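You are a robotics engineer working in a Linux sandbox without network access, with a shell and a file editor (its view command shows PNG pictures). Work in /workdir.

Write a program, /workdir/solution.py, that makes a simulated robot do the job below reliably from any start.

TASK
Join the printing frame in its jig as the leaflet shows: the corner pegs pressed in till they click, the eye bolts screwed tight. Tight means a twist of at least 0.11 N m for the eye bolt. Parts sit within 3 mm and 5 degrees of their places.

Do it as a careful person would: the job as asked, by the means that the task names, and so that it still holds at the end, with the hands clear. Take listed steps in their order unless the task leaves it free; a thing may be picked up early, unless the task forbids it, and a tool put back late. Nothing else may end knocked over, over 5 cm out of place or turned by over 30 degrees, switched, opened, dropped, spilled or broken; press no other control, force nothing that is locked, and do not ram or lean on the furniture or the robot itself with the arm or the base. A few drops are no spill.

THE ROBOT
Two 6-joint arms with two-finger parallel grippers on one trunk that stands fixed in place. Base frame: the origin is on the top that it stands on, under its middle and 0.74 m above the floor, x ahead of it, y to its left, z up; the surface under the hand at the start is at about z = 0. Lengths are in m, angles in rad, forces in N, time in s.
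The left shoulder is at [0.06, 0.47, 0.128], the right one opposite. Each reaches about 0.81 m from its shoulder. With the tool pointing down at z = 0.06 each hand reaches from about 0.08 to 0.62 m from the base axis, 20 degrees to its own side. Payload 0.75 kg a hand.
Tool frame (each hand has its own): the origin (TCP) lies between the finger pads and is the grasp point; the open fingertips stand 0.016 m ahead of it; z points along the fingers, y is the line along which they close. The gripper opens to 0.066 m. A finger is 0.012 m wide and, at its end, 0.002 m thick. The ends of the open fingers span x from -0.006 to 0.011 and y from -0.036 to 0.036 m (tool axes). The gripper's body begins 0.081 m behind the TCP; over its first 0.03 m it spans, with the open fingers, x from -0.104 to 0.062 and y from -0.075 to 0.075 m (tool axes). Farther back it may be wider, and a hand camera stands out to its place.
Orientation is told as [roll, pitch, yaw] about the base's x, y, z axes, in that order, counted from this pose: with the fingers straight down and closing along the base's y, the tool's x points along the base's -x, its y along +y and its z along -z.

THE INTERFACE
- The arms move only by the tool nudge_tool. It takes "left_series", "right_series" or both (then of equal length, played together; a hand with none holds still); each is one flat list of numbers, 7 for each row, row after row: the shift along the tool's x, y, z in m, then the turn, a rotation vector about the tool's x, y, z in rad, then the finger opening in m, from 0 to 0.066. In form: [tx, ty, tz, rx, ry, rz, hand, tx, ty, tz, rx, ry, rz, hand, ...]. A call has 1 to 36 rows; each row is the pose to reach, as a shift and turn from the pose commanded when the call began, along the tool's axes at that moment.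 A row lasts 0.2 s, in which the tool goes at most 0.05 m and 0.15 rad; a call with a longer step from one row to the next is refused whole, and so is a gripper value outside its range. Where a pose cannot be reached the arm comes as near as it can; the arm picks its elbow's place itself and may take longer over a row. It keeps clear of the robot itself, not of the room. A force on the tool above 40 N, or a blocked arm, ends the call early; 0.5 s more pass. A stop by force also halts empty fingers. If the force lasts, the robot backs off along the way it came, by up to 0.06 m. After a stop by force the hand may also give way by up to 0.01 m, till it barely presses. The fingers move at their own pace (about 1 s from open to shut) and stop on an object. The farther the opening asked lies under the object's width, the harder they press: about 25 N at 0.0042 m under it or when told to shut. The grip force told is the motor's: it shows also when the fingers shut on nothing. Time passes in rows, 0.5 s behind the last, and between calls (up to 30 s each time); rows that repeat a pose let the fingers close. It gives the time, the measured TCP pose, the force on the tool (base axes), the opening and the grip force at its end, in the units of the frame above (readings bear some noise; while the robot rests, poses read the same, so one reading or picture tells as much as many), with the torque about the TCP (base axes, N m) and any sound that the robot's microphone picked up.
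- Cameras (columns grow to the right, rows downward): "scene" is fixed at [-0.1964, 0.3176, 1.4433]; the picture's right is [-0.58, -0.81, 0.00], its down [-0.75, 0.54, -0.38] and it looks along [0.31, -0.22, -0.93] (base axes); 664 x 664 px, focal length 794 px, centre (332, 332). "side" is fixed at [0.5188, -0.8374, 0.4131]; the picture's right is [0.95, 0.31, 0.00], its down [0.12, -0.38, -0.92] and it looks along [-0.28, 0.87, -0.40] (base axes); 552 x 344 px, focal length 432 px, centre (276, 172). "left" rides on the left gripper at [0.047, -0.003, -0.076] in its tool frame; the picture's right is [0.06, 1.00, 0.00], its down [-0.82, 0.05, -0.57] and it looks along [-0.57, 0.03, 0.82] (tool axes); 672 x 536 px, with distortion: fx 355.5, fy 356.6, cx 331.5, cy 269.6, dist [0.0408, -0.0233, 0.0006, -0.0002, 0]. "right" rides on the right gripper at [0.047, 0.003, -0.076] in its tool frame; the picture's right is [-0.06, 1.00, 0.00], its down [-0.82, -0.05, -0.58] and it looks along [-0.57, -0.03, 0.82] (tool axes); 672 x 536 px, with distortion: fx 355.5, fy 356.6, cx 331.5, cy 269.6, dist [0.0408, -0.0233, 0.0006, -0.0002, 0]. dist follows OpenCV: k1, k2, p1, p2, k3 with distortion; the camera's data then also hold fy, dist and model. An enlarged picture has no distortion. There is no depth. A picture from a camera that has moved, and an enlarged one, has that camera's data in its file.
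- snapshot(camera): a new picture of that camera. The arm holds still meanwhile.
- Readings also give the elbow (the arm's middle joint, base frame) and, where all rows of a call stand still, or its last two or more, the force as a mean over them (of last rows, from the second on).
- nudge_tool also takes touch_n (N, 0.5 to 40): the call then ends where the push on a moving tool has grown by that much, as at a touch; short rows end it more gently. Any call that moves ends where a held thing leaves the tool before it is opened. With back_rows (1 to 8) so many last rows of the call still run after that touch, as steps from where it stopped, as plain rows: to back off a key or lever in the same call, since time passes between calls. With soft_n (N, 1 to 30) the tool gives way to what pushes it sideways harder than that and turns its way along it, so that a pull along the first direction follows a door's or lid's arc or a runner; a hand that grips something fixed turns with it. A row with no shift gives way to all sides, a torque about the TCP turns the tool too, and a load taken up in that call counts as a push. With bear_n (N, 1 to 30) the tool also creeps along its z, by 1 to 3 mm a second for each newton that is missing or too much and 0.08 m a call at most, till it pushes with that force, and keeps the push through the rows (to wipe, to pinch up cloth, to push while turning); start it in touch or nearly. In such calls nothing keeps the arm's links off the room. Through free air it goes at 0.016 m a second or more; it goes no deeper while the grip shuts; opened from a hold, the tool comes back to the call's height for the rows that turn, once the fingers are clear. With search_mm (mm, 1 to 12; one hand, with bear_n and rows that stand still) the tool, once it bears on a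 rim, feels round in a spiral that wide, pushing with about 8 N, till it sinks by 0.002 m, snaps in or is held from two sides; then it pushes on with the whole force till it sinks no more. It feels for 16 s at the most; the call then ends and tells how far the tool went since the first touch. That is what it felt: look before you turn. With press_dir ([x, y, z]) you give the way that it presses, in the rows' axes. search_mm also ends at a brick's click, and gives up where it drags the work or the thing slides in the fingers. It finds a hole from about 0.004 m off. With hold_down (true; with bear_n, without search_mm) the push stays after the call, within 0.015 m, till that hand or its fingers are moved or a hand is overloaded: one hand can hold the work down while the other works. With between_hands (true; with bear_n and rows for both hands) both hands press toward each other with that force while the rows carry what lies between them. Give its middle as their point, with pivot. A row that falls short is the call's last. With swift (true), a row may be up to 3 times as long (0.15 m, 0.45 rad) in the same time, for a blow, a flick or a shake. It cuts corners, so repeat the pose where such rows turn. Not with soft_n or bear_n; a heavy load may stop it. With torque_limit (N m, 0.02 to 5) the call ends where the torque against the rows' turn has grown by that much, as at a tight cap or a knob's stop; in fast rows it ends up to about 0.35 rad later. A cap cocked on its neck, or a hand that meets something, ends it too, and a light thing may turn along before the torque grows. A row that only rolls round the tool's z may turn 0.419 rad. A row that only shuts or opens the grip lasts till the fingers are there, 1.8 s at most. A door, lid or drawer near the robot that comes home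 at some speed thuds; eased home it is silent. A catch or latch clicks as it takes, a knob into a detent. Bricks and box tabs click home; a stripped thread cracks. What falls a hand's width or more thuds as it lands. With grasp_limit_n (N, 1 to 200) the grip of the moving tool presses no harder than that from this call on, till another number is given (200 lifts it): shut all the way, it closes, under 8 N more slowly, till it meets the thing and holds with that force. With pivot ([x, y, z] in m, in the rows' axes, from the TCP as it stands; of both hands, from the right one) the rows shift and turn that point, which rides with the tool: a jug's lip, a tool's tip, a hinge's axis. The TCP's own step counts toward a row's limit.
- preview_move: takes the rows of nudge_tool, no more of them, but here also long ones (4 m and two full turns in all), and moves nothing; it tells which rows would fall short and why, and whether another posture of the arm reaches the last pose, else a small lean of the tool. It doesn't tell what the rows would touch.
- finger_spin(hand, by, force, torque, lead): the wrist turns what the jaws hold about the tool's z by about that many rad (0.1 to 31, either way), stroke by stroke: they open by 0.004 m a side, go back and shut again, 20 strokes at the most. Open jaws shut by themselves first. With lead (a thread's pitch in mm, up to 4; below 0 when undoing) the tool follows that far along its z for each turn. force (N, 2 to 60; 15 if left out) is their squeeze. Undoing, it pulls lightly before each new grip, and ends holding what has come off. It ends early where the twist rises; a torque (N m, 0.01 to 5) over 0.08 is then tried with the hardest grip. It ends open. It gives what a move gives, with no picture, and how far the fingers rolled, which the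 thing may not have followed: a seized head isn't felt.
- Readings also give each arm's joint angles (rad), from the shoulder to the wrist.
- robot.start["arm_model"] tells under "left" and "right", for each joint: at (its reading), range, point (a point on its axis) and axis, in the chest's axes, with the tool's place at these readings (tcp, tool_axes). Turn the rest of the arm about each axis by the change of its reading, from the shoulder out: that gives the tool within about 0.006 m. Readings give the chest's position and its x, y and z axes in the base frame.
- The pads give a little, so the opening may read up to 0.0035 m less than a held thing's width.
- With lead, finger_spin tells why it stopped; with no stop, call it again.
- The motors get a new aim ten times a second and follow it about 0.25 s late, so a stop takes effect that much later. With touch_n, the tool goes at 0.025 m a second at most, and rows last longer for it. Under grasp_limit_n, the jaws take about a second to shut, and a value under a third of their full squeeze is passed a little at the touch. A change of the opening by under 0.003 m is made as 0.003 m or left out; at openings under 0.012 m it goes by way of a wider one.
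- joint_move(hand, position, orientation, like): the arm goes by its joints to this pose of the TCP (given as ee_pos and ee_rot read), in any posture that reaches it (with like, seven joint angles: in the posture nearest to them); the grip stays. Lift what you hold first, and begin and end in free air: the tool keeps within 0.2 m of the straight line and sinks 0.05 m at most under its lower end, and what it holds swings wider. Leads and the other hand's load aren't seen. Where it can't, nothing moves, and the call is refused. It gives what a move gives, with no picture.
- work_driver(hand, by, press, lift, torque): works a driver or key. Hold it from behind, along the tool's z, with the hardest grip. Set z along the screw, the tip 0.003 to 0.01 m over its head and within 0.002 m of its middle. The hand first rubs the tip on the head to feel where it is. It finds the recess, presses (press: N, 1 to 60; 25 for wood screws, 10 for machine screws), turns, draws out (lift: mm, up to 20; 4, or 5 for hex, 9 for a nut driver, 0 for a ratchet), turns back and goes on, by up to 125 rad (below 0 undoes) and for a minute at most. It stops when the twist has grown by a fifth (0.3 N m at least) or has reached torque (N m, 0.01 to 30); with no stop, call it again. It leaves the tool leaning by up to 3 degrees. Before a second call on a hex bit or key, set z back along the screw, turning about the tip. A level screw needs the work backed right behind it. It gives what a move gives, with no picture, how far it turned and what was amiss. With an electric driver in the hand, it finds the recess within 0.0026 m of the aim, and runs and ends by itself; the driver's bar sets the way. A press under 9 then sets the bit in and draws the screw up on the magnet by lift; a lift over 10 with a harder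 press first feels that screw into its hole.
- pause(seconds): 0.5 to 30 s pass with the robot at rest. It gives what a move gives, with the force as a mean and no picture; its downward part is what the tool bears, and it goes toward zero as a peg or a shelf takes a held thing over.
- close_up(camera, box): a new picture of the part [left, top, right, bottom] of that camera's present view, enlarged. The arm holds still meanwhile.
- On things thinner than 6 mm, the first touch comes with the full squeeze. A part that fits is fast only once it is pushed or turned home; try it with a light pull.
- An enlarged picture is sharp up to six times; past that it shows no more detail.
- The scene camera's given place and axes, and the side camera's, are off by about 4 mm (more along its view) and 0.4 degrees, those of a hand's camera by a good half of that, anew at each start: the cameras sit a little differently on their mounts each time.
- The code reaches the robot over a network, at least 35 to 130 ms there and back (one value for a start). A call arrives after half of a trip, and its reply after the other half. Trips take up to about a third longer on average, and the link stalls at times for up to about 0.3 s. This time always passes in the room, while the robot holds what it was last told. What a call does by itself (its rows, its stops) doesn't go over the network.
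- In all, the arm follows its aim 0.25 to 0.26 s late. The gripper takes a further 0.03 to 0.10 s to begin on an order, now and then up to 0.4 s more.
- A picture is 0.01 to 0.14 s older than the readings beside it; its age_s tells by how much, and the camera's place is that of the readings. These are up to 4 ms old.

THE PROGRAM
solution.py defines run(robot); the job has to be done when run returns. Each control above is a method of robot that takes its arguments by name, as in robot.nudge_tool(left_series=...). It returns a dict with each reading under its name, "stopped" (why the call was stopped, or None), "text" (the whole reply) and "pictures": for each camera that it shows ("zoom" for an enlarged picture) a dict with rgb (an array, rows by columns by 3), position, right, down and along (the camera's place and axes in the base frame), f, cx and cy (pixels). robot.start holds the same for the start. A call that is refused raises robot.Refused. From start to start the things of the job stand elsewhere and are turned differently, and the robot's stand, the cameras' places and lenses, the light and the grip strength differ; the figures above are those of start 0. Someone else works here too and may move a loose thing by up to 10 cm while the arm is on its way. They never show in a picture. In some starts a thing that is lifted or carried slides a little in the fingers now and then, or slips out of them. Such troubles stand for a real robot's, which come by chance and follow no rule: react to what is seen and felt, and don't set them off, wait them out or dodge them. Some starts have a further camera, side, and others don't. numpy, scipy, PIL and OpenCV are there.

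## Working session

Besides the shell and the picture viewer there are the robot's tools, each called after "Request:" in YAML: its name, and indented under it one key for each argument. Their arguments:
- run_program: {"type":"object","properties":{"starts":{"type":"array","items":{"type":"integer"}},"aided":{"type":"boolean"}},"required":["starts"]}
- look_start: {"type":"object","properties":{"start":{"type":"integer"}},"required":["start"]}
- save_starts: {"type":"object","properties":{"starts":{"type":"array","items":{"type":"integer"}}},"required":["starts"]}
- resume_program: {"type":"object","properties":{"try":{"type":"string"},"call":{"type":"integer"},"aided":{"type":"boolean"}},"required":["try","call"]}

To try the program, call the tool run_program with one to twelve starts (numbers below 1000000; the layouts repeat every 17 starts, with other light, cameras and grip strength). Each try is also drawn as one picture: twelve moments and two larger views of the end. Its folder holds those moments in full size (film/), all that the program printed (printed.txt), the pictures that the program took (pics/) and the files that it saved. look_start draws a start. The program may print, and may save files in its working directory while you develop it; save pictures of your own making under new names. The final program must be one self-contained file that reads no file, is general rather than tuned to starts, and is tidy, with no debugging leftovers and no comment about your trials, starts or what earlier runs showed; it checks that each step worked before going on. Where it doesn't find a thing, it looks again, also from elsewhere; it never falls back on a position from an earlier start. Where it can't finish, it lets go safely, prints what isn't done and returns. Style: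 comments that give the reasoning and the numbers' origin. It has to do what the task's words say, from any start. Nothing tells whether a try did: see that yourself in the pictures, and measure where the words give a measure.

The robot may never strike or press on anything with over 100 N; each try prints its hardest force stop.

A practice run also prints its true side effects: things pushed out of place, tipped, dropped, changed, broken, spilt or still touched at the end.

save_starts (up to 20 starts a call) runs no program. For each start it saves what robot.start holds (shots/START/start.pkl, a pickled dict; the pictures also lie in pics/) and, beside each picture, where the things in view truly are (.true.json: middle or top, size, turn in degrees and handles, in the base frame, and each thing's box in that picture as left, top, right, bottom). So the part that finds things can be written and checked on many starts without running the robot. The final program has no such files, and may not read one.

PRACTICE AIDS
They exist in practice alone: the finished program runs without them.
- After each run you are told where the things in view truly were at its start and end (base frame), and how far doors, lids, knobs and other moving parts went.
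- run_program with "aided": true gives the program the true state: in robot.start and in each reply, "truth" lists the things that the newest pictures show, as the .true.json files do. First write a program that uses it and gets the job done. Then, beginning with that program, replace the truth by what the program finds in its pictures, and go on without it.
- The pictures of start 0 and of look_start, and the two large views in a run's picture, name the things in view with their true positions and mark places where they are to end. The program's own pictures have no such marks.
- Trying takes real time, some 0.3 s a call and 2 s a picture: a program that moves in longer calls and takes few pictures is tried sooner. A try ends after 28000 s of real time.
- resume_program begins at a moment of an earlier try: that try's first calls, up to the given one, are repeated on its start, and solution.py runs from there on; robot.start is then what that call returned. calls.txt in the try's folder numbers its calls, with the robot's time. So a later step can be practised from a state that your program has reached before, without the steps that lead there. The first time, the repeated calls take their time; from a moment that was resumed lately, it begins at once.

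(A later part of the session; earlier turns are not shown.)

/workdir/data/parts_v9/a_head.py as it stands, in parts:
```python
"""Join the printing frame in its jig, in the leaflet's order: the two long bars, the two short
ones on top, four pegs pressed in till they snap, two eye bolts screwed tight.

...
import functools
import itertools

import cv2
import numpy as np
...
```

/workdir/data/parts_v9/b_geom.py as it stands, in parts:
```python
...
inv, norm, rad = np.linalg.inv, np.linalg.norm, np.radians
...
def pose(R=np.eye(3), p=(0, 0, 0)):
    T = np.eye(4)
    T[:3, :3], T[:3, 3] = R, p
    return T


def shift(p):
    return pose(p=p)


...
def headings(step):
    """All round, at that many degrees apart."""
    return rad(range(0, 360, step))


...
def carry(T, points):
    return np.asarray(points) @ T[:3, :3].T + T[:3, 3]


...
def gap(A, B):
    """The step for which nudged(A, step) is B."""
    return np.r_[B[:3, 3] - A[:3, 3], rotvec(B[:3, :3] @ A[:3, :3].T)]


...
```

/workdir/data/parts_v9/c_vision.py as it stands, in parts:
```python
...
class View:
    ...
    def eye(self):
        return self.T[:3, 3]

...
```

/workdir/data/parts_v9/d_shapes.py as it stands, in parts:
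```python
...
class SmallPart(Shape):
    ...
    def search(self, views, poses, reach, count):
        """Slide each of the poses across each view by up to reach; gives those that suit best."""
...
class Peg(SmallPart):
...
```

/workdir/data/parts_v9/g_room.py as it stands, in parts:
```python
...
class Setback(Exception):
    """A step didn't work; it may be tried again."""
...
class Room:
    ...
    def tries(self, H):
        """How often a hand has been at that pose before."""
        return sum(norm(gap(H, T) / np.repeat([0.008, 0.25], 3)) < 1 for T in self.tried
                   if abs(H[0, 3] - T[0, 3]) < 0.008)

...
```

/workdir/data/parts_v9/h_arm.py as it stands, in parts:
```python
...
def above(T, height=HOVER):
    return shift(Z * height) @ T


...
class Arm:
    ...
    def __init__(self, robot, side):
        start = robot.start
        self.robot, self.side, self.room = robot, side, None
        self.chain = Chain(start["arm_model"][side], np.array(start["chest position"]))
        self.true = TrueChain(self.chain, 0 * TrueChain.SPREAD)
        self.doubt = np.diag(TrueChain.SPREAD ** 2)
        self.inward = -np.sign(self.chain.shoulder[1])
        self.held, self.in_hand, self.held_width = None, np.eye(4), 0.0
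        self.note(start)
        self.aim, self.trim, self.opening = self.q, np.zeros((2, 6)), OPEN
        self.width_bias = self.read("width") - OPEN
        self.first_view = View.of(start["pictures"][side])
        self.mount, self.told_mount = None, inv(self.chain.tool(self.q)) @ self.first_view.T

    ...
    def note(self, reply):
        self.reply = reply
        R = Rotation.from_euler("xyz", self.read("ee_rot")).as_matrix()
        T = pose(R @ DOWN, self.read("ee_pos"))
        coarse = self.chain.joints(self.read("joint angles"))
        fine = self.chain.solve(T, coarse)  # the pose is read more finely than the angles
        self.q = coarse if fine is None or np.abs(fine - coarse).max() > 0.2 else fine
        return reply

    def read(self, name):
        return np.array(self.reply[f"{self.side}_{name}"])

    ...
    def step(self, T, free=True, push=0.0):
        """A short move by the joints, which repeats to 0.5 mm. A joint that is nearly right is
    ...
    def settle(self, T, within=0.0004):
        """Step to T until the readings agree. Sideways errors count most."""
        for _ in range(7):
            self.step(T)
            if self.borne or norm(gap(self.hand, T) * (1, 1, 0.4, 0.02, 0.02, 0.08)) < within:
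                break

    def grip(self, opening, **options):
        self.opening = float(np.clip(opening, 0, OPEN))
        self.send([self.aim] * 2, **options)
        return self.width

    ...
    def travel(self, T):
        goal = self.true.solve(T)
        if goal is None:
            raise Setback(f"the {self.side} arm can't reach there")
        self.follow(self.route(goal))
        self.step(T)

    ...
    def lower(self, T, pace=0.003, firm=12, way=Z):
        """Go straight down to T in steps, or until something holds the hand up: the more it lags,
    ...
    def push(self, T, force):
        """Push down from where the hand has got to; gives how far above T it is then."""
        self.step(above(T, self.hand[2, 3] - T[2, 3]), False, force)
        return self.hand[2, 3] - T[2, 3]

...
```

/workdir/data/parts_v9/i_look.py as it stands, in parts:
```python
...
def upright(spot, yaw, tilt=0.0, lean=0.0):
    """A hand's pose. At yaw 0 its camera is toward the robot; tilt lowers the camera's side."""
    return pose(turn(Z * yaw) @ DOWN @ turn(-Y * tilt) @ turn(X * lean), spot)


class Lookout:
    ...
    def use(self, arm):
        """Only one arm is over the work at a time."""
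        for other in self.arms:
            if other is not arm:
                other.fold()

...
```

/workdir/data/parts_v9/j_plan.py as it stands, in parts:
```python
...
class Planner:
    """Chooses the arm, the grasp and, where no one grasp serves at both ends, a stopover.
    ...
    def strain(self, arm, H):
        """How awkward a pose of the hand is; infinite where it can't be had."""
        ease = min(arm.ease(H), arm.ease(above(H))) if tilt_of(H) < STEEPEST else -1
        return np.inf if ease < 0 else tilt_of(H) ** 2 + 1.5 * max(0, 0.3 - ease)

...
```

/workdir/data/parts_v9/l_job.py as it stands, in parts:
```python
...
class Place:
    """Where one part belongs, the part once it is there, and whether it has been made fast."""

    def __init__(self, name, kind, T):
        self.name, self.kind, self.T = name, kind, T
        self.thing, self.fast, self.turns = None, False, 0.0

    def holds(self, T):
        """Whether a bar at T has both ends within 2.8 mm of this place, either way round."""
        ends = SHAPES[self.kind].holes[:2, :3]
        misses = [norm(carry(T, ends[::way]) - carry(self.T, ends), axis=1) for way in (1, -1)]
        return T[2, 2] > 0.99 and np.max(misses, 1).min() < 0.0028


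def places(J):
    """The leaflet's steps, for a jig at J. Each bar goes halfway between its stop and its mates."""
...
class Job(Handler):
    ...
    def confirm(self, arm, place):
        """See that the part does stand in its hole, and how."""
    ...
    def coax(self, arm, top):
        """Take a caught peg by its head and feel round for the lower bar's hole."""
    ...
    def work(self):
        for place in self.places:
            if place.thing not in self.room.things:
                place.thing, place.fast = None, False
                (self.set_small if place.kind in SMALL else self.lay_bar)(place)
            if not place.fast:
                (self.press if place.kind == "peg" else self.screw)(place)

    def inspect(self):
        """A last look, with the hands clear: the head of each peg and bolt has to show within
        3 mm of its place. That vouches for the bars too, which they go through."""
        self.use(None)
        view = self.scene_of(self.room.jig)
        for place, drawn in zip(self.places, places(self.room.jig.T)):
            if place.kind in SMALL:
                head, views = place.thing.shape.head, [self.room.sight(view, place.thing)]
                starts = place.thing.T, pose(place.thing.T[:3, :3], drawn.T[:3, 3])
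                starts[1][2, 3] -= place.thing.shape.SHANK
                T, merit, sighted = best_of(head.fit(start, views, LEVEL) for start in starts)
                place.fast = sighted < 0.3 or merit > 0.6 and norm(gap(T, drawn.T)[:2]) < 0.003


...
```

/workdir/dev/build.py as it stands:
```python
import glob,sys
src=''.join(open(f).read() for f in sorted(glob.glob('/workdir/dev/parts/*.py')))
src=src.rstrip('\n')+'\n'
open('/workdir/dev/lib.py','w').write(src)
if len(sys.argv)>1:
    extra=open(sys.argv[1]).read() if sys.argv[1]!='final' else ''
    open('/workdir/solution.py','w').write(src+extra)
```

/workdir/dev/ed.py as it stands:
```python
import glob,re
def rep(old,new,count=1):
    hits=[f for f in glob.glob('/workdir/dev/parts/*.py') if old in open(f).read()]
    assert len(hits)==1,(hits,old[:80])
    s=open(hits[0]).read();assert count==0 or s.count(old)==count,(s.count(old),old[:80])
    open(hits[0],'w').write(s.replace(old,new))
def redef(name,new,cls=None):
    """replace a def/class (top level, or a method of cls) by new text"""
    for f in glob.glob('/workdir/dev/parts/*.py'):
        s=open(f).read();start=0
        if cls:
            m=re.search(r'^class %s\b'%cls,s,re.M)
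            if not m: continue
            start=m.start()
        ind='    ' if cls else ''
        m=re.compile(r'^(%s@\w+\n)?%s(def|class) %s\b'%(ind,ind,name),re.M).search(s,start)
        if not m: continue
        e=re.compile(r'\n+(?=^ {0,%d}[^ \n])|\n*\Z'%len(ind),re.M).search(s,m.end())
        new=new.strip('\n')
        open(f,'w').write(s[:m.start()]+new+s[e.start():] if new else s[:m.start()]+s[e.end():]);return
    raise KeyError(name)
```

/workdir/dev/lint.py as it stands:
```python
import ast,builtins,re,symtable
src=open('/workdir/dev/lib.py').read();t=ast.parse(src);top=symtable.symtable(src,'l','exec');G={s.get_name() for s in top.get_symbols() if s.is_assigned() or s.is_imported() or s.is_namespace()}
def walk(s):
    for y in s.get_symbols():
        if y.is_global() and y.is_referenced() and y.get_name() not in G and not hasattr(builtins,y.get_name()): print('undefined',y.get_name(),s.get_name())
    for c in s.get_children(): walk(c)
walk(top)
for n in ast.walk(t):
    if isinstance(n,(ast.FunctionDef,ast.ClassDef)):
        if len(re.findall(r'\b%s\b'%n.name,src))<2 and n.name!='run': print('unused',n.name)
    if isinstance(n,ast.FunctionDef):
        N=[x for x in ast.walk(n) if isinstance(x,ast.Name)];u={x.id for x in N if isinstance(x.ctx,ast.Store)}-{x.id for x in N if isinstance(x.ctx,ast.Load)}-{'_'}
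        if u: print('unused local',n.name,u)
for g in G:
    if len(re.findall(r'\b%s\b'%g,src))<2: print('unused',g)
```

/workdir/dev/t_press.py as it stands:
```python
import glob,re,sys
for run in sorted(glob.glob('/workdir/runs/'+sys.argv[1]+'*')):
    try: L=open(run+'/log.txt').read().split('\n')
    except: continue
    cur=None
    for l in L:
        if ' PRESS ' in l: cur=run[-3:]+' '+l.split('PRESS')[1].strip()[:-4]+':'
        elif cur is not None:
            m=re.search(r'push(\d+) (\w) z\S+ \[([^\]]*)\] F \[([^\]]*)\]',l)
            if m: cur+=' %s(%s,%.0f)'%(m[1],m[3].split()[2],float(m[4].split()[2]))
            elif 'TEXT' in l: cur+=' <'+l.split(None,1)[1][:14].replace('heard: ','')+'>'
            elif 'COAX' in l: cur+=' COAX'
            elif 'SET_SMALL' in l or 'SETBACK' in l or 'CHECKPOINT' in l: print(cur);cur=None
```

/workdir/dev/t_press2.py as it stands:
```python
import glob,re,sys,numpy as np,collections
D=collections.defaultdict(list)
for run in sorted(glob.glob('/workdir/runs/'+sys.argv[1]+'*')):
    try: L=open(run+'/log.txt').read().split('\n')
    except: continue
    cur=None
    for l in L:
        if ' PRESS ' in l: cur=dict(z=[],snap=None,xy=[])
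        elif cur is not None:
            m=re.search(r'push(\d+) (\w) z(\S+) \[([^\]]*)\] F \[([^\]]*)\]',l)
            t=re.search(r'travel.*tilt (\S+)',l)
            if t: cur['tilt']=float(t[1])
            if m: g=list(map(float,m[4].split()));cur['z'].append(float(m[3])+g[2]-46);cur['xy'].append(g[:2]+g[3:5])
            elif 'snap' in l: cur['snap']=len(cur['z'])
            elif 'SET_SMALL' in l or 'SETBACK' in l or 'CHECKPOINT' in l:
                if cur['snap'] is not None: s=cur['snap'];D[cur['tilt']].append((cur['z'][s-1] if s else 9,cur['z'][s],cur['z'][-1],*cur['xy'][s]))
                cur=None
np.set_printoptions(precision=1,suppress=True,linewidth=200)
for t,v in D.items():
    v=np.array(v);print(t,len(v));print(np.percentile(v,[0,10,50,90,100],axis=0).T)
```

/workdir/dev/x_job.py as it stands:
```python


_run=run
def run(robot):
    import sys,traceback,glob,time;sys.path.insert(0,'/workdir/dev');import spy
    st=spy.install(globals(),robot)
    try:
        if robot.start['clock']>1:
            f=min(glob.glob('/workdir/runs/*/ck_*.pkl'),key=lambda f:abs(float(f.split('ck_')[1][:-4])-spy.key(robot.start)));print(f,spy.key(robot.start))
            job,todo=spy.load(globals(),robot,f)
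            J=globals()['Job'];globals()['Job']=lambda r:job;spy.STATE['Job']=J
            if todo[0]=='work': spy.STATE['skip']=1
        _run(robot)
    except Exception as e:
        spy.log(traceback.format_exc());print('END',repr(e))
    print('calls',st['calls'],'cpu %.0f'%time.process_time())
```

```bash
cd /workdir/dev; cat > e_tmp.py <<'E'
from ed import *
rep('import itertools\n','import itertools\nimport re\n')
rep('''        self.held, self.in_hand, self.held_width = None, np.eye(4), 0.0
''','''        self.held, self.in_hand, self.held_width, self.clicks = None, np.eye(4), 0.0, 0
''')
rep('''        self.reply = reply
''','''        self.reply = reply
        self.clicks += bool(re.search("heard:.*(snap|click)", reply["text"]))
''')
rep('''    """Where one part belongs, the part once it is there, and whether it has been made fast."""

    def __init__(self, name, kind, T):
        self.name, self.kind, self.T = name, kind, T
''','''    """Where one part belongs (as drawn, and as last seen), the part once it is there, and whether
    it has been made fast."""

    def __init__(self, name, kind, T):
        self.name, self.kind, self.drawn, self.T = name, kind, T, T
''')
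redef('press','''
    def clicked(self):
        """Whether more clicks have been heard than there are pegs known to be home."""
        home = sum(place.fast for place in self.places if place.kind == "peg")
        return sum(arm.clicks for arm in self.arms) > home

    def press(self, place):
        """Press a peg home with the shut fingers, harder and harder until it is heard to click.

        It stands 6 mm proud on its catch, but 10 mm if it is caught on the lower bar. A push
        outside its axis would cant it and lever up the short bar's other end. So the hand leans,
        and the fingertips' low corner, 5 mm from their middle, goes 1.5 mm inside the axis.
        """
        thing, planner = place.thing, Planner(self.room, self.arms, place.thing)
        top, J = place.T[:3, 3] + Z * (Peg.LENGTH - Peg.SHANK), self.room.jig.T
        spot = carry(J, carry(inv(J), top) * (1, 1 - 0.0015 / 0.075, 1))
        poses = [(arm, upright(spot, yaw, tilt) @ shift(-X * 0.005))
                 for arm in self.arms for yaw in headings(30) for tilt in (0.1, 0.2, 0.3)]
        arm, H = min(poses, key=lambda way: planner.strain(*way) + 0.1 * self.room.tries(way[1]))
        self.room.tried.append(H)
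        self.use(arm)
        arm.opening = 0.03
        arm.travel(above(H))
        self.confirm(arm, place)
        for _ in range(3):
            arm.grip(0)
            arm.settle(above(H, 0.02), 0.001)
            arm.lower(H)
            for force in (12, 17, 21, 24, 27, 29, 31, 33, 35, 37, 39):
                proud = arm.push(H, force)
                most = 15 if proud > 0.0095 else 34  # the robot stops at 40 N
                if self.clicked() or arm.reply["stopped"] or arm.read("force")[2] > most:
                    break
            if self.clicked():  # that comes up to 1.5 mm before the head is down
                proud = arm.push(H, min(force, 20))
            arm.step(above(H, max(proud, 0) + 0.008), free=False)
            place.fast = self.clicked() and abs(proud) < 0.003
            if place.fast:
                thing.T = shift(top - Z * Peg.LENGTH)
                break
            if proud > 0.0085:
                self.coax(arm, pose(H[:3, :3], top + Z * proud))
        arm.step(above(H))
        if not place.fast:  # the other pegs go first, which may bring its bars into line
            self.places.sort(key=lambda other: (other.kind == "bolt", other is place))
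            raise Setback(f"the {place.name} won't go home")
''','Job')
rep('''        for place, drawn in zip(self.places, places(self.room.jig.T)):
''','''        for place in self.places:
''')
rep('drawn.T[:3, 3])','place.drawn[:3, 3])')
rep('''                place.fast = sighted < 0.3 or merit > 0.6 and norm(gap(T, drawn.T)[:2]) < 0.003
''','''                there = merit > 0.6 and norm(gap(T, place.drawn)[:2]) < 0.003
                place.fast = there or sighted < 0.3
''')
rep('pressed in till they snap','pressed in till they click')
E
./py e_tmp.py; ./py build.py final; ./py lint.py; ./py build.py x_job.py
```

```text
unused run
```

Request:
run_program:
  starts: [201,202,205,207,208,209,211,212,213,214,215,216]
  aided: true

```text
start 201: the program ran to its end; ended at 2046 s after 1831 calls; force stops 0; side effects: none; picture: runs/044_start201/film.png
truly, at the start (base frame, m): pale long bar middle [0.185, 0.301, 0.012], turned -165.0 degrees; dark long bar middle [0.469, 0.374, 0.012], turned -168.0 degrees; short bar middle [0.25, -0.183, 0.012], turned 80.0 degrees; short bar middle [0.525, -0.324, 0.012], turned 5.0 degrees; corner peg middle [0.503, -0.109, 0.008], turned -56.0 degrees; corner peg middle [0.214, 0.045, 0.015], turned -168.0 degrees; corner peg middle [0.172, -0.303, 0.008], turned 110.0 degrees; corner peg middle [0.222, -0.066, 0.008], turned -37.0 degrees; eye bolt middle [0.373, 0.568, 0.007], turned -95.0 degrees; eye bolt middle [0.46, 0.476, 0.007], turned 145.0 degrees; peg holder middle [0.335, -0.27, 0.015], turned -90.0 degrees; frame leaflet middle [0.631, 0.063, 0.133], turned -91.0 degrees; eye bolt holder middle [0.335, 0.47, 0.012], turned -90.0 degrees
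truly, at the end (base frame, m): pale long bar middle [0.26, 0.1, 0.024], turned 90.0 degrees; dark long bar middle [0.41, 0.101, 0.024], turned -91.0 degrees; short bar middle [0.335, 0.206, 0.024], turned 90.0 degrees; short bar middle [0.334, -0.004, 0.024], turned -90.0 degrees; corner peg middle [0.409, -0.004, 0.031], turned 176.0 degrees; corner peg middle [0.411, 0.206, 0.031], turned 102.0 degrees; corner peg middle [0.259, -0.005, 0.031], turned -154.0 degrees; corner peg middle [0.26, 0.205, 0.031], turned 166.0 degrees; eye bolt middle [0.409, 0.051, 0.046], turned -3.0 degrees; eye bolt middle [0.41, 0.151, 0.046], turned -3.0 degrees; eye bolt holder middle [0.335, 0.47, 0.012], turned -90.0 degrees; peg holder middle [0.335, -0.27, 0.015], turned -90.0 degrees; lid middle [0.67, -0.51, 0.081], turned -80.0 degrees; empty brown ink tub middle [0.67, -0.51, 0.041], turned -80.0 degrees
Setback: a peg isn't where it was.
Setback: the left eye bolt won't go into its hole.
Setback: there is no room to stand a bolt up.
The frame is joined.
calls [1619] cpu 298

start 202: the program ran to its end; ended at 1814 s after 1453 calls; force stops 0; side effects: none; picture: runs/044_start202/film.png
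truly, at the start (base frame, m): pale long bar middle [0.526, 0.427, 0.012], turned -121.0 degrees; dark long bar middle [0.256, 0.625, 0.012], turned -14.0 degrees; short bar middle [0.376, -0.063, 0.012], turned -34.0 degrees; short bar middle [0.168, -0.327, 0.012], turned -106.0 degrees; corner peg middle [0.156, -0.127, 0.008], turned 87.0 degrees; corner peg middle [0.29, -0.248, 0.008], turned -59.0 degrees; corner peg middle [0.12, -0.06, 0.008], turned 107.0 degrees; corner peg middle [0.329, -0.318, 0.008], turned -103.0 degrees; eye bolt middle [0.115, 0.33, 0.007], turned -118.0 degrees; eye bolt middle [0.389, 0.1, 0.019], turned -35.0 degrees; peg holder middle [0.252, -0.212, 0.015], turned -78.0 degrees; frame leaflet middle [0.593, 0.068, 0.133], turned -88.0 degrees; eye bolt holder middle [0.285, 0.52, 0.012], turned -90.0 degrees
truly, at the end (base frame, m): pale long bar middle [0.21, 0.15, 0.024], turned 90.0 degrees; dark long bar middle [0.36, 0.149, 0.024], turned 89.0 degrees; short bar middle [0.286, 0.255, 0.024], turned -90.0 degrees; short bar middle [0.284, 0.045, 0.024], turned 90.0 degrees; corner peg middle [0.21, 0.255, 0.031], turned -110.0 degrees; corner peg middle [0.359, 0.044, 0.031], turned -180.0 degrees; corner peg middle [0.361, 0.254, 0.031], turned -92.0 degrees; corner peg middle [0.209, 0.045, 0.031], turned -150.0 degrees; eye bolt middle [0.359, 0.099, 0.046], turned -1.0 degrees; eye bolt middle [0.36, 0.199, 0.046], turned -1.0 degrees; eye bolt holder middle [0.285, 0.52, 0.012], turned -90.0 degrees; lid middle [0.62, -0.46, 0.081], turned -80.0 degrees; empty brown ink tub middle [0.62, -0.46, 0.041], turned -80.0 degrees; peg holder middle [0.252, -0.212, 0.015], turned -78.0 degrees
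Setback: a short bar has slipped from the fingers.
Setback: a short bar has slipped from the fingers.
The frame is joined.
calls [1214] cpu 205

start 205: the program ran to its end; ended at 1465 s after 1096 calls; force stops 0; side effects: none; picture: runs/044_start205/film.png
truly, at the start (base frame, m): pale long bar middle [0.227, 0.207, 0.012], turned 179.0 degrees; dark long bar middle [0.272, 0.298, 0.012], turned 6.0 degrees; short bar middle [0.365, -0.206, 0.012], turned -92.0 degrees; short bar middle [0.278, -0.273, 0.012], turned -99.0 degrees; corner peg middle [0.196, -0.148, 0.008], turned 42.0 degrees; corner peg middle [0.474, -0.381, 0.008], turned -36.0 degrees; corner peg middle [0.213, -0.109, 0.014], turned -178.0 degrees; corner peg middle [0.229, -0.16, 0.008], turned -108.0 degrees; eye bolt middle [0.291, -0.072, 0.019], turned 26.0 degrees; eye bolt middle [0.286, 0.446, 0.007], turned 160.0 degrees; frame leaflet middle [0.581, -0.008, 0.133], turned -89.0 degrees; peg holder middle [0.335, -0.37, 0.015], turned -90.0 degrees; eye bolt holder middle [0.335, 0.37, 0.012], turned -90.0 degrees
truly, at the end (base frame, m): pale long bar middle [0.26, 0.0, 0.024], turned 90.0 degrees; dark long bar middle [0.41, 0.0, 0.024], turned -91.0 degrees; short bar middle [0.335, 0.105, 0.024], turned 90.0 degrees; short bar middle [0.334, -0.105, 0.024], turned -90.0 degrees; corner peg middle [0.26, 0.105, 0.031], turned -136.0 degrees; corner peg middle [0.259, -0.105, 0.031], turned 127.0 degrees; corner peg middle [0.411, 0.105, 0.031], turned -101.0 degrees; corner peg middle [0.408, -0.105, 0.031], turned -143.0 degrees; eye bolt middle [0.41, 0.05, 0.046], turned -178.0 degrees; eye bolt middle [0.409, -0.05, 0.046], turned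 15.0 degrees; peg holder middle [0.335, -0.37, 0.015], turned -90.0 degrees; eye bolt holder middle [0.335, 0.37, 0.012], turned -90.0 degrees; lid middle [0.67, -0.61, 0.081], turned -80.0 degrees; empty brown ink tub middle [0.67, -0.61, 0.041], turned -80.0 degrees
The frame is joined.
calls [1039] cpu 184

start 207: the program ran to its end; ended at 1635 s after 1165 calls; force stops 0; side effects: none; picture: runs/044_start207/film.png
truly, at the start (base frame, m): pale long bar middle [0.318, 0.215, 0.012], turned -1.0 degrees; dark long bar middle [0.335, 0.292, 0.012], turned 11.0 degrees; short bar middle [0.101, -0.287, 0.012], turned 79.0 degrees; short bar middle [0.47, -0.274, 0.012], turned 81.0 degrees; corner peg middle [0.381, -0.179, 0.008], turned -150.0 degrees; corner peg middle [0.299, -0.182, 0.008], turned -80.0 degrees; corner peg middle [0.333, -0.433, 0.008], turned -125.0 degrees; corner peg middle [0.427, -0.464, 0.008], turned -17.0 degrees; eye bolt middle [0.279, 0.158, 0.009], turned 54.0 degrees; eye bolt middle [0.349, -0.026, 0.019], turned -2.0 degrees; peg holder middle [0.335, -0.37, 0.015], turned -90.0 degrees; frame leaflet middle [0.589, 0.02, 0.133], turned -91.0 degrees; eye bolt holder middle [0.335, 0.37, 0.012], turned -90.0 degrees
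truly, at the end (base frame, m): pale long bar middle [0.26, 0.001, 0.024], turned -90.0 degrees; dark long bar middle [0.41, -0.001, 0.024], turned -91.0 degrees; short bar middle [0.334, -0.105, 0.024], turned 89.0 degrees; short bar middle [0.335, 0.105, 0.024], turned -90.0 degrees; corner peg middle [0.411, 0.104, 0.031], turned -82.0 degrees; corner peg middle [0.26, 0.106, 0.031], turned -52.0 degrees; corner peg middle [0.409, -0.106, 0.031], turned 152.0 degrees; corner peg middle [0.259, -0.104, 0.031], turned 137.0 degrees; eye bolt middle [0.409, -0.051, 0.046], turned 43.0 degrees; eye bolt middle [0.41, 0.049, 0.046], turned 150.0 degrees; peg holder middle [0.335, -0.37, 0.015], turned -90.0 degrees; eye bolt holder middle [0.335, 0.37, 0.012], turned -90.0 degrees; lid middle [0.67, -0.61, 0.081], turned -80.0 degrees; empty brown ink tub middle [0.67, -0.61, 0.041], turned -80.0 degrees
Setback: a short bar has slipped from the fingers.
Setback: a short bar isn't where it was.
The frame is joined.
calls [1052] cpu 234

start 208: the program ran to its end; ended at 2418 s after 1909 calls; force stops 0; side effects: none; picture: runs/044_start208/film.png
truly, at the start (base frame, m): pale long bar middle [0.187, 0.095, 0.012], turned -172.0 degrees; dark long bar middle [0.52, 0.189, 0.012], turned -6.0 degrees; short bar middle [0.173, -0.294, 0.012], turned -142.0 degrees; short bar middle [0.449, -0.357, 0.012], turned 1.0 degrees; corner peg middle [0.392, -0.327, 0.008], turned 67.0 degrees; corner peg middle [0.218, -0.477, 0.008], turned 169.0 degrees; corner peg middle [0.27, -0.571, 0.008], turned -106.0 degrees; corner peg middle [0.311, -0.323, 0.008], turned -45.0 degrees; eye bolt middle [0.433, 0.277, 0.007], turned -131.0 degrees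; eye bolt middle [0.428, 0.061, 0.011], turned 0.0 degrees; peg holder middle [0.331, -0.504, 0.015], turned -92.0 degrees; eye bolt holder middle [0.335, 0.27, 0.012], turned -90.0 degrees; frame leaflet middle [0.611, -0.183, 0.133], turned -90.0 degrees
truly, at the end (base frame, m): pale long bar middle [0.26, -0.1, 0.024], turned -90.0 degrees; dark long bar middle [0.41, -0.1, 0.024], turned 89.0 degrees; short bar middle [0.335, 0.005, 0.024], turned -90.0 degrees; short bar middle [0.334, -0.206, 0.024], turned -90.0 degrees; corner peg middle [0.411, 0.005, 0.031], turned -176.0 degrees; corner peg middle [0.408, -0.205, 0.031], turned 25.0 degrees; corner peg middle [0.259, -0.205, 0.031], turned 156.0 degrees; corner peg middle [0.26, 0.005, 0.031], turned 46.0 degrees; eye bolt middle [0.409, -0.15, 0.046], turned 44.0 degrees; eye bolt middle [0.41, -0.05, 0.046], turned -2.0 degrees; peg holder middle [0.331, -0.504, 0.015], turned -92.0 degrees; eye bolt holder middle [0.335, 0.27, 0.012], turned -90.0 degrees; frame leaflet middle [0.611, -0.183, 0.133], turned -90.0 degrees; lid middle [0.67, -0.71, 0.081], turned -80.0 degrees
Setback: a short bar won't go into the jig.
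Setback: a short bar won't go into the jig.
Setback: a short bar won't go into the jig.
Setback: a dark bar has slipped from the fingers.
Setback: a peg has slipped from the fingers.
Setback: a peg had to be drawn into the open.
Setback: a peg had to be drawn into the open.
Setback: a peg had to be drawn into the open.
Setback: a peg has slipped from the fingers.
Setback: a bolt isn't where it was.
The frame is joined.
calls [1751] cpu 325

start 209: the program ran to its end; ended at 1688 s after 1187 calls; force stops 0; side effects: none; picture: runs/044_start209/film.png
truly, at the start (base frame, m): pale long bar middle [0.362, 0.29, 0.012], turned -2.0 degrees; dark long bar middle [0.371, 0.389, 0.012], turned -11.0 degrees; short bar middle [0.474, 0.036, 0.012], turned -176.0 degrees; short bar middle [0.158, -0.332, 0.012], turned -103.0 degrees; corner peg middle [0.204, 0.054, 0.008], turned -77.0 degrees; corner peg middle [0.352, -0.133, 0.008], turned 67.0 degrees; corner peg middle [0.128, -0.197, 0.008], turned 12.0 degrees; corner peg middle [0.376, -0.337, 0.008], turned 33.0 degrees; eye bolt middle [0.397, 0.053, 0.019], turned 118.0 degrees; eye bolt middle [0.209, 0.174, 0.009], turned 172.0 degrees; peg holder middle [0.217, -0.219, 0.015], turned -82.0 degrees; frame leaflet middle [0.634, 0.058, 0.133], turned -95.0 degrees; eye bolt holder middle [0.335, 0.47, 0.012], turned -90.0 degrees
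truly, at the end (base frame, m): pale long bar middle [0.26, 0.1, 0.024], turned 90.0 degrees; dark long bar middle [0.41, 0.1, 0.024], turned 90.0 degrees; short bar middle [0.336, 0.205, 0.024], turned -90.0 degrees; short bar middle [0.334, -0.005, 0.024], turned 90.0 degrees; corner peg middle [0.411, 0.205, 0.031], turned 117.0 degrees; corner peg middle [0.26, 0.205, 0.031], turned -90.0 degrees; corner peg middle [0.259, -0.005, 0.031], turned 147.0 degrees; corner peg middle [0.409, -0.005, 0.031], turned 165.0 degrees; eye bolt middle [0.41, 0.15, 0.046], turned -3.0 degrees; eye bolt middle [0.409, 0.05, 0.046], turned 0.0 degrees; eye bolt holder middle [0.335, 0.47, 0.012], turned -90.0 degrees; peg holder middle [0.217, -0.219, 0.015], turned -82.0 degrees; lid middle [0.67, -0.51, 0.081], turned -80.0 degrees; empty brown ink tub middle [0.67, -0.51, 0.041], turned -80.0 degrees
Setback: something is in the way beside a peg.
Setback: the fingers missed a bolt.
The frame is joined.
calls [1126] cpu 208

start 211: the program ran to its end; ended at 1700 s after 1217 calls; force stops 0; side effects: none; picture: runs/044_start211/film.png
truly, at the start (base frame, m): pale long bar middle [0.225, 0.202, 0.012], turned 171.0 degrees; dark long bar middle [0.226, 0.29, 0.012], turned 170.0 degrees; short bar middle [0.134, -0.146, 0.012], turned 82.0 degrees; short bar middle [0.232, -0.254, 0.012], turned -65.0 degrees; corner peg middle [0.481, -0.197, 0.008], turned -38.0 degrees; corner peg middle [0.396, -0.324, 0.008], turned -56.0 degrees; corner peg middle [0.355, -0.452, 0.008], turned 134.0 degrees; corner peg middle [0.444, -0.312, 0.008], turned -167.0 degrees; eye bolt middle [0.411, 0.03, 0.019], turned 16.0 degrees; eye bolt middle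 [0.44, 0.434, 0.007], turned -57.0 degrees; peg holder middle [0.335, -0.37, 0.015], turned -90.0 degrees; frame leaflet middle [0.585, 0.102, 0.133], turned -84.0 degrees; eye bolt holder middle [0.335, 0.37, 0.012], turned -90.0 degrees
truly, at the end (base frame, m): pale long bar middle [0.26, 0.0, 0.024], turned 90.0 degrees; dark long bar middle [0.41, -0.001, 0.024], turned 89.0 degrees; short bar middle [0.335, 0.105, 0.024], turned 90.0 degrees; short bar middle [0.334, -0.105, 0.024], turned -90.0 degrees; corner peg middle [0.411, 0.104, 0.031], turned -83.0 degrees; corner peg middle [0.26, 0.105, 0.031], turned -125.0 degrees; corner peg middle [0.259, -0.105, 0.031], turned 138.0 degrees; corner peg middle [0.409, -0.106, 0.031], turned 131.0 degrees; eye bolt middle [0.41, 0.049, 0.046], turned 0.0 degrees; eye bolt middle [0.409, -0.051, 0.046], turned 45.0 degrees; peg holder middle [0.335, -0.37, 0.015], turned -90.0 degrees; eye bolt holder middle [0.335, 0.37, 0.012], turned -90.0 degrees; lid middle [0.67, -0.61, 0.081], turned -80.0 degrees; empty brown ink tub middle [0.67, -0.61, 0.041], turned -80.0 degrees
Setback: a bolt doesn't stand in its hole.
Setback: the right arm finds no clear way.
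Setback: a bolt had to be drawn into the open.
The frame is joined.
calls [1163] cpu 211

start 212: the program ran to its end; ended at 1530 s after 1147 calls; force stops 0; side effects: none; picture: runs/044_start212/film.png
truly, at the start (base frame, m): pale long bar middle [0.319, 0.221, 0.012], turned 4.0 degrees; dark long bar middle [0.364, 0.291, 0.012], turned -1.0 degrees; short bar middle [0.127, -0.168, 0.012], turned -127.0 degrees; short bar middle [0.439, -0.258, 0.012], turned -110.0 degrees; corner peg middle [0.496, -0.138, 0.008], turned 36.0 degrees; corner peg middle [0.203, -0.346, 0.008], turned 95.0 degrees; corner peg middle [0.406, -0.381, 0.008], turned 40.0 degrees; corner peg middle [0.422, -0.466, 0.008], turned -100.0 degrees; eye bolt middle [0.334, 0.1, 0.019], turned 86.0 degrees; eye bolt middle [0.4, 0.444, 0.007], turned 32.0 degrees; peg holder middle [0.39, -0.346, 0.015], turned -89.0 degrees; frame leaflet middle [0.634, 0.058, 0.133], turned -93.0 degrees; eye bolt holder middle [0.335, 0.37, 0.012], turned -90.0 degrees
truly, at the end (base frame, m): pale long bar middle [0.26, 0.0, 0.024], turned 90.0 degrees; dark long bar middle [0.41, 0.0, 0.024], turned -90.0 degrees; short bar middle [0.335, 0.104, 0.024], turned -90.0 degrees; short bar middle [0.334, -0.105, 0.024], turned -90.0 degrees; corner peg middle [0.41, 0.105, 0.031], turned -140.0 degrees; corner peg middle [0.26, 0.105, 0.031], turned -144.0 degrees; corner peg middle [0.409, -0.105, 0.031], turned 171.0 degrees; corner peg middle [0.259, -0.105, 0.031], turned 141.0 degrees; eye bolt middle [0.41, 0.05, 0.046], turned 122.0 degrees; eye bolt middle [0.409, -0.05, 0.046], turned -1.0 degrees; eye bolt holder middle [0.335, 0.37, 0.012], turned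 -90.0 degrees; peg holder middle [0.39, -0.346, 0.015], turned -89.0 degrees; lid middle [0.67, -0.61, 0.081], turned -80.0 degrees; empty brown ink tub middle [0.67, -0.61, 0.041], turned -80.0 degrees
The frame is joined.
calls [1014] cpu 157

start 213: the program ran to its end; ended at 1488 s after 1099 calls; force stops 0; side effects: none; picture: runs/044_start213/film.png
truly, at the start (base frame, m): pale long bar middle [0.118, 0.153, 0.012], turned -6.0 degrees; dark long bar middle [0.307, 0.26, 0.012], turned 0.0 degrees; short bar middle [0.508, -0.348, 0.012], turned 36.0 degrees; short bar middle [0.221, -0.297, 0.012], turned 169.0 degrees; corner peg middle [0.118, -0.206, 0.008], turned -72.0 degrees; corner peg middle [0.159, -0.35, 0.008], turned -136.0 degrees; corner peg middle [0.359, -0.28, 0.008], turned 0.0 degrees; corner peg middle [0.392, -0.504, 0.008], turned -31.0 degrees; eye bolt middle [0.173, 0.364, 0.007], turned -78.0 degrees; eye bolt middle [0.423, 0.048, 0.007], turned -52.0 degrees; frame leaflet middle [0.576, 0.049, 0.133], turned -94.0 degrees; peg holder middle [0.285, -0.42, 0.015], turned -90.0 degrees; eye bolt holder middle [0.285, 0.32, 0.012], turned -90.0 degrees
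truly, at the end (base frame, m): pale long bar middle [0.21, -0.05, 0.024], turned -90.0 degrees; dark long bar middle [0.36, -0.05, 0.024], turned -91.0 degrees; short bar middle [0.284, -0.155, 0.024], turned 90.0 degrees; short bar middle [0.285, 0.055, 0.024], turned 90.0 degrees; corner peg middle [0.21, 0.055, 0.031], turned -140.0 degrees; corner peg middle [0.359, -0.155, 0.031], turned 144.0 degrees; corner peg middle [0.361, 0.055, 0.031], turned -146.0 degrees; corner peg middle [0.209, -0.155, 0.031], turned 135.0 degrees; eye bolt middle [0.359, -0.1, 0.046], turned 15.0 degrees; eye bolt middle [0.36, 0.0, 0.046], turned -2.0 degrees; peg holder middle [0.285, -0.42, 0.015], turned -90.0 degrees; eye bolt holder middle [0.285, 0.32, 0.012], turned -90.0 degrees; lid middle [0.62, -0.66, 0.081], turned -80.0 degrees; empty brown ink tub middle [0.62, -0.66, 0.041], turned -80.0 degrees
Setback: a dark bar has slipped from the fingers.
The frame is joined.
calls [975] cpu 128

start 214: the program ran to its end; ended at 1448 s after 1072 calls; force stops 0; side effects: none; picture: runs/044_start214/film.png
truly, at the start (base frame, m): pale long bar middle [0.293, 0.232, 0.012], turned -2.0 degrees; dark long bar middle [0.157, 0.293, 0.012], turned -3.0 degrees; short bar middle [0.081, -0.258, 0.012], turned -165.0 degrees; short bar middle [0.52, -0.398, 0.012], turned 170.0 degrees; corner peg middle [0.292, -0.191, 0.008], turned -63.0 degrees; corner peg middle [0.25, -0.442, 0.008], turned 152.0 degrees; corner peg middle [0.443, -0.259, 0.008], turned -105.0 degrees; corner peg middle [0.36, -0.17, 0.008], turned -135.0 degrees; eye bolt middle [0.413, 0.161, 0.007], turned 97.0 degrees; eye bolt middle [0.191, 0.161, 0.007], turned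 96.0 degrees; peg holder middle [0.285, -0.37, 0.015], turned -90.0 degrees; frame leaflet middle [0.581, 0.035, 0.133], turned -96.0 degrees; eye bolt holder middle [0.285, 0.37, 0.012], turned -90.0 degrees; lid middle [0.62, -0.61, 0.081], turned -80.0 degrees; empty brown ink tub middle [0.62, -0.61, 0.041], turned -80.0 degrees
truly, at the end (base frame, m): pale long bar middle [0.21, 0.0, 0.024], turned 90.0 degrees; dark long bar middle [0.36, 0.0, 0.024], turned 89.0 degrees; short bar middle [0.285, 0.105, 0.024], turned -90.0 degrees; short bar middle [0.284, -0.105, 0.024], turned -90.0 degrees; corner peg middle [0.211, 0.105, 0.031], turned -143.0 degrees; corner peg middle [0.209, -0.105, 0.032], turned 142.0 degrees; corner peg middle [0.359, -0.105, 0.031], turned 112.0 degrees; corner peg middle [0.361, 0.105, 0.031], turned -155.0 degrees; eye bolt middle [0.36, 0.05, 0.046], turned -3.0 degrees; eye bolt middle [0.359, -0.05, 0.046], turned 1.0 degrees; peg holder middle [0.285, -0.37, 0.015], turned -90.0 degrees; eye bolt holder middle [0.285, 0.37, 0.012], turned -90.0 degrees; lid middle [0.62, -0.61, 0.081], turned -80.0 degrees; empty brown ink tub middle [0.62, -0.61, 0.041], turned -80.0 degrees
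The frame is joined.
calls [932] cpu 141

start 215: the program ran to its end; ended at 2021 s after 1427 calls; force stops 0; side effects: none; picture: runs/044_start215/film.png
truly, at the start (base frame, m): pale long bar middle [0.376, 0.294, 0.012], turned -6.0 degrees; dark long bar middle [0.305, 0.375, 0.012], turned 0.0 degrees; short bar middle [0.149, 0.016, 0.012], turned 173.0 degrees; short bar middle [0.166, -0.276, 0.012], turned 11.0 degrees; corner peg middle [0.467, -0.227, 0.008], turned 12.0 degrees; corner peg middle [0.485, -0.292, 0.008], turned -42.0 degrees; corner peg middle [0.261, -0.101, 0.008], turned 98.0 degrees; corner peg middle [0.474, 0.033, 0.008], turned 49.0 degrees; eye bolt middle [0.325, 0.081, 0.019], turned 27.0 degrees; eye bolt middle [0.24, 0.441, 0.007], turned -134.0 degrees; peg holder middle [0.335, -0.27, 0.015], turned -90.0 degrees; frame leaflet middle [0.634, 0.077, 0.133], turned -95.0 degrees; eye bolt holder middle [0.335, 0.47, 0.012], turned -90.0 degrees
truly, at the end (base frame, m): pale long bar middle [0.26, 0.101, 0.024], turned -90.0 degrees; dark long bar middle [0.41, 0.1, 0.024], turned 89.0 degrees; short bar middle [0.335, 0.206, 0.024], turned 90.0 degrees; short bar middle [0.334, -0.004, 0.024], turned 90.0 degrees; corner peg middle [0.409, -0.005, 0.031], turned -171.0 degrees; corner peg middle [0.259, -0.004, 0.031], turned 156.0 degrees; corner peg middle [0.26, 0.206, 0.031], turned -101.0 degrees; corner peg middle [0.411, 0.205, 0.031], turned -169.0 degrees; eye bolt middle [0.41, 0.15, 0.046], turned -15.0 degrees; eye bolt middle [0.409, 0.05, 0.046], turned 0.0 degrees; eye bolt holder middle [0.335, 0.47, 0.012], turned -90.0 degrees; peg holder middle [0.335, -0.27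, 0.015], turned -90.0 degrees; lid middle [0.67, -0.51, 0.081], turned -80.0 degrees; empty brown ink tub middle [0.67, -0.51, 0.041], turned -80.0 degrees
Setback: a dark bar has slipped from the fingers.
Setback: a peg doesn't stand in its hole.
Setback: a peg had to be drawn into the open.
Setback: a peg has tipped in the fingers.
Setback: a peg has tipped in the fingers.
The frame is joined.
calls [1330] cpu 294

start 216: the program ran to its end; ended at 1540 s after 1182 calls; force stops 0; side effects: none; picture: runs/044_start216/film.png
truly, at the start (base frame, m): pale long bar middle [0.328, 0.285, 0.012], turned 167.0 degrees; dark long bar middle [0.282, 0.366, 0.012], turned -1.0 degrees; short bar middle [0.345, -0.133, 0.012], turned -92.0 degrees; short bar middle [0.356, -0.232, 0.012], turned 82.0 degrees; corner peg middle [0.132, -0.239, 0.008], turned 160.0 degrees; corner peg middle [0.373, -0.36, 0.008], turned 134.0 degrees; corner peg middle [0.201, -0.274, 0.008], turned -161.0 degrees; corner peg middle [0.439, -0.035, 0.008], turned 81.0 degrees; eye bolt middle [0.232, 0.148, 0.019], turned 128.0 degrees; eye bolt middle [0.337, 0.509, 0.007], turned -167.0 degrees; frame leaflet middle [0.581, 0.029, 0.133], turned -91.0 degrees; peg holder middle [0.285, -0.32, 0.015], turned -90.0 degrees
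truly, at the end (base frame, m): pale long bar middle [0.21, 0.05, 0.024], turned 90.0 degrees; dark long bar middle [0.36, 0.05, 0.024], turned -91.0 degrees; short bar middle [0.286, 0.155, 0.024], turned 90.0 degrees; short bar middle [0.284, -0.055, 0.024], turned -90.0 degrees; corner peg middle [0.21, 0.155, 0.031], turned -65.0 degrees; corner peg middle [0.209, -0.055, 0.031], turned 156.0 degrees; corner peg middle [0.359, -0.055, 0.031], turned 167.0 degrees; corner peg middle [0.361, 0.155, 0.031], turned -147.0 degrees; eye bolt middle [0.36, 0.1, 0.046], turned 121.0 degrees; eye bolt middle [0.359, 0.0, 0.046], turned 0.0 degrees; eye bolt holder middle [0.273, 0.464, 0.012], turned -76.0 degrees; peg holder middle [0.285, -0.32, 0.015], turned -90.0 degrees; lid middle [0.62, -0.56, 0.081], turned -80.0 degrees; empty brown ink tub middle [0.62, -0.56, 0.041], turned -80.0 degrees
Setback: a bolt has slipped from the fingers.
The frame is joined.
calls [1100] cpu 172
```

```bash
cd /workdir/dev; cp -r parts ../data/parts_v10; ./py build.py final; cp ../solution.py ../data/solution_v10.py; ./py t_press.py 044 | cut -c1-130; ./py t_press2.py 044; grep SETBACK ../runs/044*/log.txt | cut -c9-190
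```

```text
201 far left: 12(-3.1,14) <snap> 17(-4.,18) 17(-0.2,21)
201 near left: 12(-1.7,16) 17(-3.1,16) <snap> 21(-2.6,21) 20(-0.4,24)
201 far right: 12(-4.3,14) <snap> 17(-3.1,22) 17(-0.1,25)
201 near right: 12(-1.3,18) <snap> 17(-4.6,18) 17(-0.8,25)
202 far left: 12(-0.5,18) 17(-3.1,17) <snap> 21(-2.3,28) 20(-0.1,32)
202 near left: 12(-0.8,17) 17(-0.2,21) 21(-0.2,23) 24(-3.4,19) <snap> 27(-2.,27) 20(-0.1,27)
202 far right: 12(-2.3,17) <snap> 17(-5.5,22) 17(-0.1,27)
202 near right: 12(-1.2,16) <snap> 17(-4.4,18) 17(-0.3,22)
205 far left: 12(-0.,16) 17(-2.7,19) <snap> 21(-2.1,24) 20(-0.,24)
205 near left: 12(-1.3,16) <snap> 17(-4.9,15) 17(-1.2,26)
205 far right: 12(-2.4,16) 17(-2.7,20) <snap> 21(-3.,27) 20(0.,27)
205 near right: 12(-0.2,18) 17(-0.9,22) 21(-1.7,22) <snap> 24(-2.8,23) 20(-0.7,23)
207 far left: 12(-1.7,17) <snap> 17(-3.4,20) 17(-0.2,22)
207 near left: 12(-3.,13) <snap> 17(-4.3,16) 17(-0.4,26)
207 far right: 12(-4.7,14) <snap> 17(-1.9,25) 17(-0.2,27)
207 near right: <snap> 12(-3.5,13) 12(-1.2,17)
208 far left: 12(-1.9,17) 17(-3.7,18) <snap> 21(-2.4,29) 20(-0.1,28)
208 near left: 12(-4.2,13) <snap> 17(-2.4,24) 17(-0.1,25)
208 far right: 12(-0.4,18) 17(-0.7,20) 21(-2.7,20) <snap> 24(-2.2,28) 20(-0.1,28)
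208 near right: 12(-1.7,11) <snap> 17(-4.3,14) 17(-0.5,25)
209 far left: 12(-0.1,16) 17(-0.1,21) 21(-0.2,24) 24(-3.9,21) <snap> 27(-2.1,34) 20(0.,29)
209 near left: 12(-2.6,12) <snap> 17(-3.3,17) 17(-0.5,28)
209 far right: 12(-3.1,14) <snap> 17(-4.,18) 17(-0.9,21)
209 near right: 12(-1.9,18) <snap> 17(-5.3,18) 17(-0.6,26)
211 far left: 12(-0.4,19) 17(-3.4,19) <snap> 21(-2.,25) 20(0.1,27)
211 near left: 12(-1.1,15) <snap> 17(-4.7,16) 17(-0.8,21)
211 far right: 12(-1.8,16) <snap> 17(-3.4,17) 17(-0.2,23)
211 near right: 12(-1.4,17) 17(-1.9,19) <snap> 21(-3.4,23) 20(-0.,24)
212 far left: 12(-1.8,16) <snap> 17(-4.9,18) 17(-1.4,25)
212 near left: 12(-1.6,17) 17(-2.2,18) <snap> 21(-3.5,22) 20(-0.7,29)
212 far right: 12(-0.6,17) 17(-3.3,18) <snap> 21(-2.8,28) 20(0.,28)
212 near right: 12(-3.3,12) <snap> 17(-2.4,20) 17(0.,23)
213 far left: 12(-3.8,13) <snap> 17(-2.,24) 17(-0.1,26)
213 near left: 12(-3.3,14) <snap> 17(-4.2,20) 17(-0.5,28)
213 far right: 12(-3.3,12) <snap> 17(-1.8,22) 17(0.,25)
213 near right: 12(-1.6,14) <snap> 17(-4.9,14) 17(-1.3,20)
214 far left: 12(-2.3,17) 17(-2.7,18) <snap> 21(-2.8,24) 20(-0.2,27)
214 near left: 12(-2.9,12) <snap> 17(-3.8,18) 17(-0.3,23)
214 far right: 12(-2.2,13) <snap> 17(-2.3,22) 17(-0.1,22)
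214 near right: 12(-0.6,18) 17(-1.6,18) 21(-1.5,22) <snap> 24(-2.1,27) 20(-0.1,26)
215 far left: 12(-0.4,16) 17(-3.,17) <snap> 21(-2.4,26) 20(-0.1,25)
215 near left: 12(-0.4,18) 17(-2.4,16) <snap> 21(-2.8,20) 20(-0.1,23)
215 far right: 12(-1.2,18) 17(-3.7,18) <snap> 21(-2.,27) 20(-0.3,27)
215 near right:
215 near right: 12(-1.8,16) <snap> 17(-5.6,18) 17(-0.2,22)
216 far left: 12(-1.8,17) 17(-3.9,18) <snap> 21(-2.1,24) 20(-0.1,24)
216 near left: 12(-2.,13) 17(-1.8,17) <snap> 21(-3.8,19) 20(-0.5,21)
216 far right: <snap> 12(-4.2,15) 12(-0.3,17)
216 near right: 12(-0.7,17) 17(-0.7,22) <snap> 21(-5.3,26) 20(-0.1,32)
0.1 44
[[ 4.   4.8  6.8  9.   9.4]
 [ 2.1  2.4  3.3  4.   4.4]
 [ 1.9  2.2  2.9  3.6  3.9]
 [-2.2 -1.4 -0.6  0.5  0.8]
 [-2.7 -1.6  0.4  1.9  2.9]
 [-8.1 -5.9  1.3  8.  10.2]
 [-4.8 -0.1  1.9  5.6  8.8]]
0.2 4
[[ 5.9  5.9  6.2  7.5  8. ]
 [ 3.3  3.4  3.6  3.9  4. ]
 [ 3.1  3.1  3.3  3.5  3.5]
 [-0.7 -0.5  0.2  0.3  0.4]
 [-1.2 -1.1 -0.3  0.3  0.3]
 [-4.4 -4.4 -2.9  1.9  3.3]
 [-0.8  0.1  2.5  4.8  5.7]]
044_start201/log.txt:#89 SETBACK a peg isn't where it was @ dismiss < take < clear < lay_bar < work < run < run < <module> < _run_
044_start201/log.txt:#864 SETBACK the left eye bolt won't go into its hole @ set_small < work < run < run < <module> < _run_code < _run_module_as_m
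044_start201/log.txt:#1254 SETBACK there is no room to stand a bolt up @ stand_up < set_small < work < run < run < <module> < _run_code < _run_
044_start202/log.txt:#256 SETBACK a short bar has slipped from the fingers @ call < step < take < fetch < lay_bar < work < run < run < <module> < _
044_start202/log.txt:#301 SETBACK a short bar has slipped from the fingers @ call < step < take < fetch < lay_bar < work < run < run < <module> < _
044_start207/log.txt:#170 SETBACK a short bar has slipped from the fingers @ call < send < follow < travel < bring < lay_bar < work < run < run < <
044_start207/log.txt:#231 SETBACK a short bar isn't where it was @ dismiss < lay_down < fetch < lay_bar < work < run < run < <module> < _
044_start208/log.txt:#273 SETBACK a short bar won't go into the jig @ seat_bar < lay_bar < work < run < run < <module> < _run_code < _run_mo
044_start208/log.txt:#425 SETBACK a short bar won't go into the jig @ seat_bar < lay_bar < work < run < run < <module> < _run_code < _run_mo
044_start208/log.txt:#566 SETBACK a short bar won't go into the jig @ seat_bar < lay_bar < work < run < run < <module> < _run_code < _run_mo
044_start208/log.txt:#626 SETBACK a dark bar has slipped from the fingers @ call < send < follow < travel < bring < lay_bar < work < run < run < <
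044_start208/log.txt:#916 SETBACK a peg has slipped from the fingers @ call < send < follow < travel < bring < set_small < work < run < run <
044_start208/log.txt:#1020 SETBACK a peg had to be drawn into the open @ drag < take < fetch < set_small < work < run < run < <module> < _run_c
044_start208/log.txt:#1063 SETBACK a peg had to be drawn into the open @ drag < take < fetch < set_small < work < run < run < <module> < _run_c
044_start208/log.txt:#1113 SETBACK a peg had to be drawn into the open @ drag < take < fetch < set_small < work < run < run < <module> < _run_c
044_start208/log.txt:#1155 SETBACK a peg has slipped from the fingers @ call < send < follow < travel < lay_down < fetch < set_small < work < 
044_start208/log.txt:#1525 SETBACK a bolt isn't where it was @ dismiss < visit < take < fetch < set_small < work < run < run < <modul
044_start209/log.txt:#314 SETBACK something is in the way beside a peg @ take < fetch < set_small < work < run < run < <module> < _run_code < _
044_start209/log.txt:#830 SETBACK the fingers missed a bolt @ take < fetch < set_small < work < run < run < <module> < _run_code < _
044_start211/log.txt:#814 SETBACK a bolt has slipped from the fingers @ call < step < lower < insert < set_small < work < run < run < <module>
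044_start211/log.txt:#824 SETBACK a bolt doesn't stand in its hole @ dismiss < confirm < confirm < screw < work < run < run < <module> < _r
044_start211/log.txt:#850 SETBACK the right arm finds no clear way @ route < travel < drag < take < fetch < set_small < work < run < run < 
044_start211/log.txt:#899 SETBACK a bolt had to be drawn into the open @ drag < take < fetch < set_small < work < run < run < <module> < _run_c
044_start213/log.txt:#64 SETBACK a dark bar has slipped from the fingers @ call < step < take < fetch < lay_bar < work < run < run < <module> < _
044_start215/log.txt:#59 SETBACK a dark bar has slipped from the fingers @ call < send < follow < travel < bring < lay_bar < work < run < run < <
044_start215/log.txt:#586 SETBACK a peg doesn't stand in its hole @ dismiss < confirm < confirm < press < work < run < run < <module> < _r
044_start215/log.txt:#628 SETBACK a peg had to be drawn into the open @ drag < take < fetch < set_small < work < run < run < <module> < _run_c
044_start215/log.txt:#676 SETBACK a peg has tipped in the fingers @ bring < set_small < work < run < run < <module> < _run_code < _run_mod
044_start215/log.txt:#757 SETBACK a peg has tipped in the fingers @ bring < set_small < work < run < run < <module> < _run_code < _run_mod
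044_start216/log.txt:#97 SETBACK a bolt has slipped from the fingers @ call < step < lower < lay_down < clear < lay_bar < work < run < run < 
```

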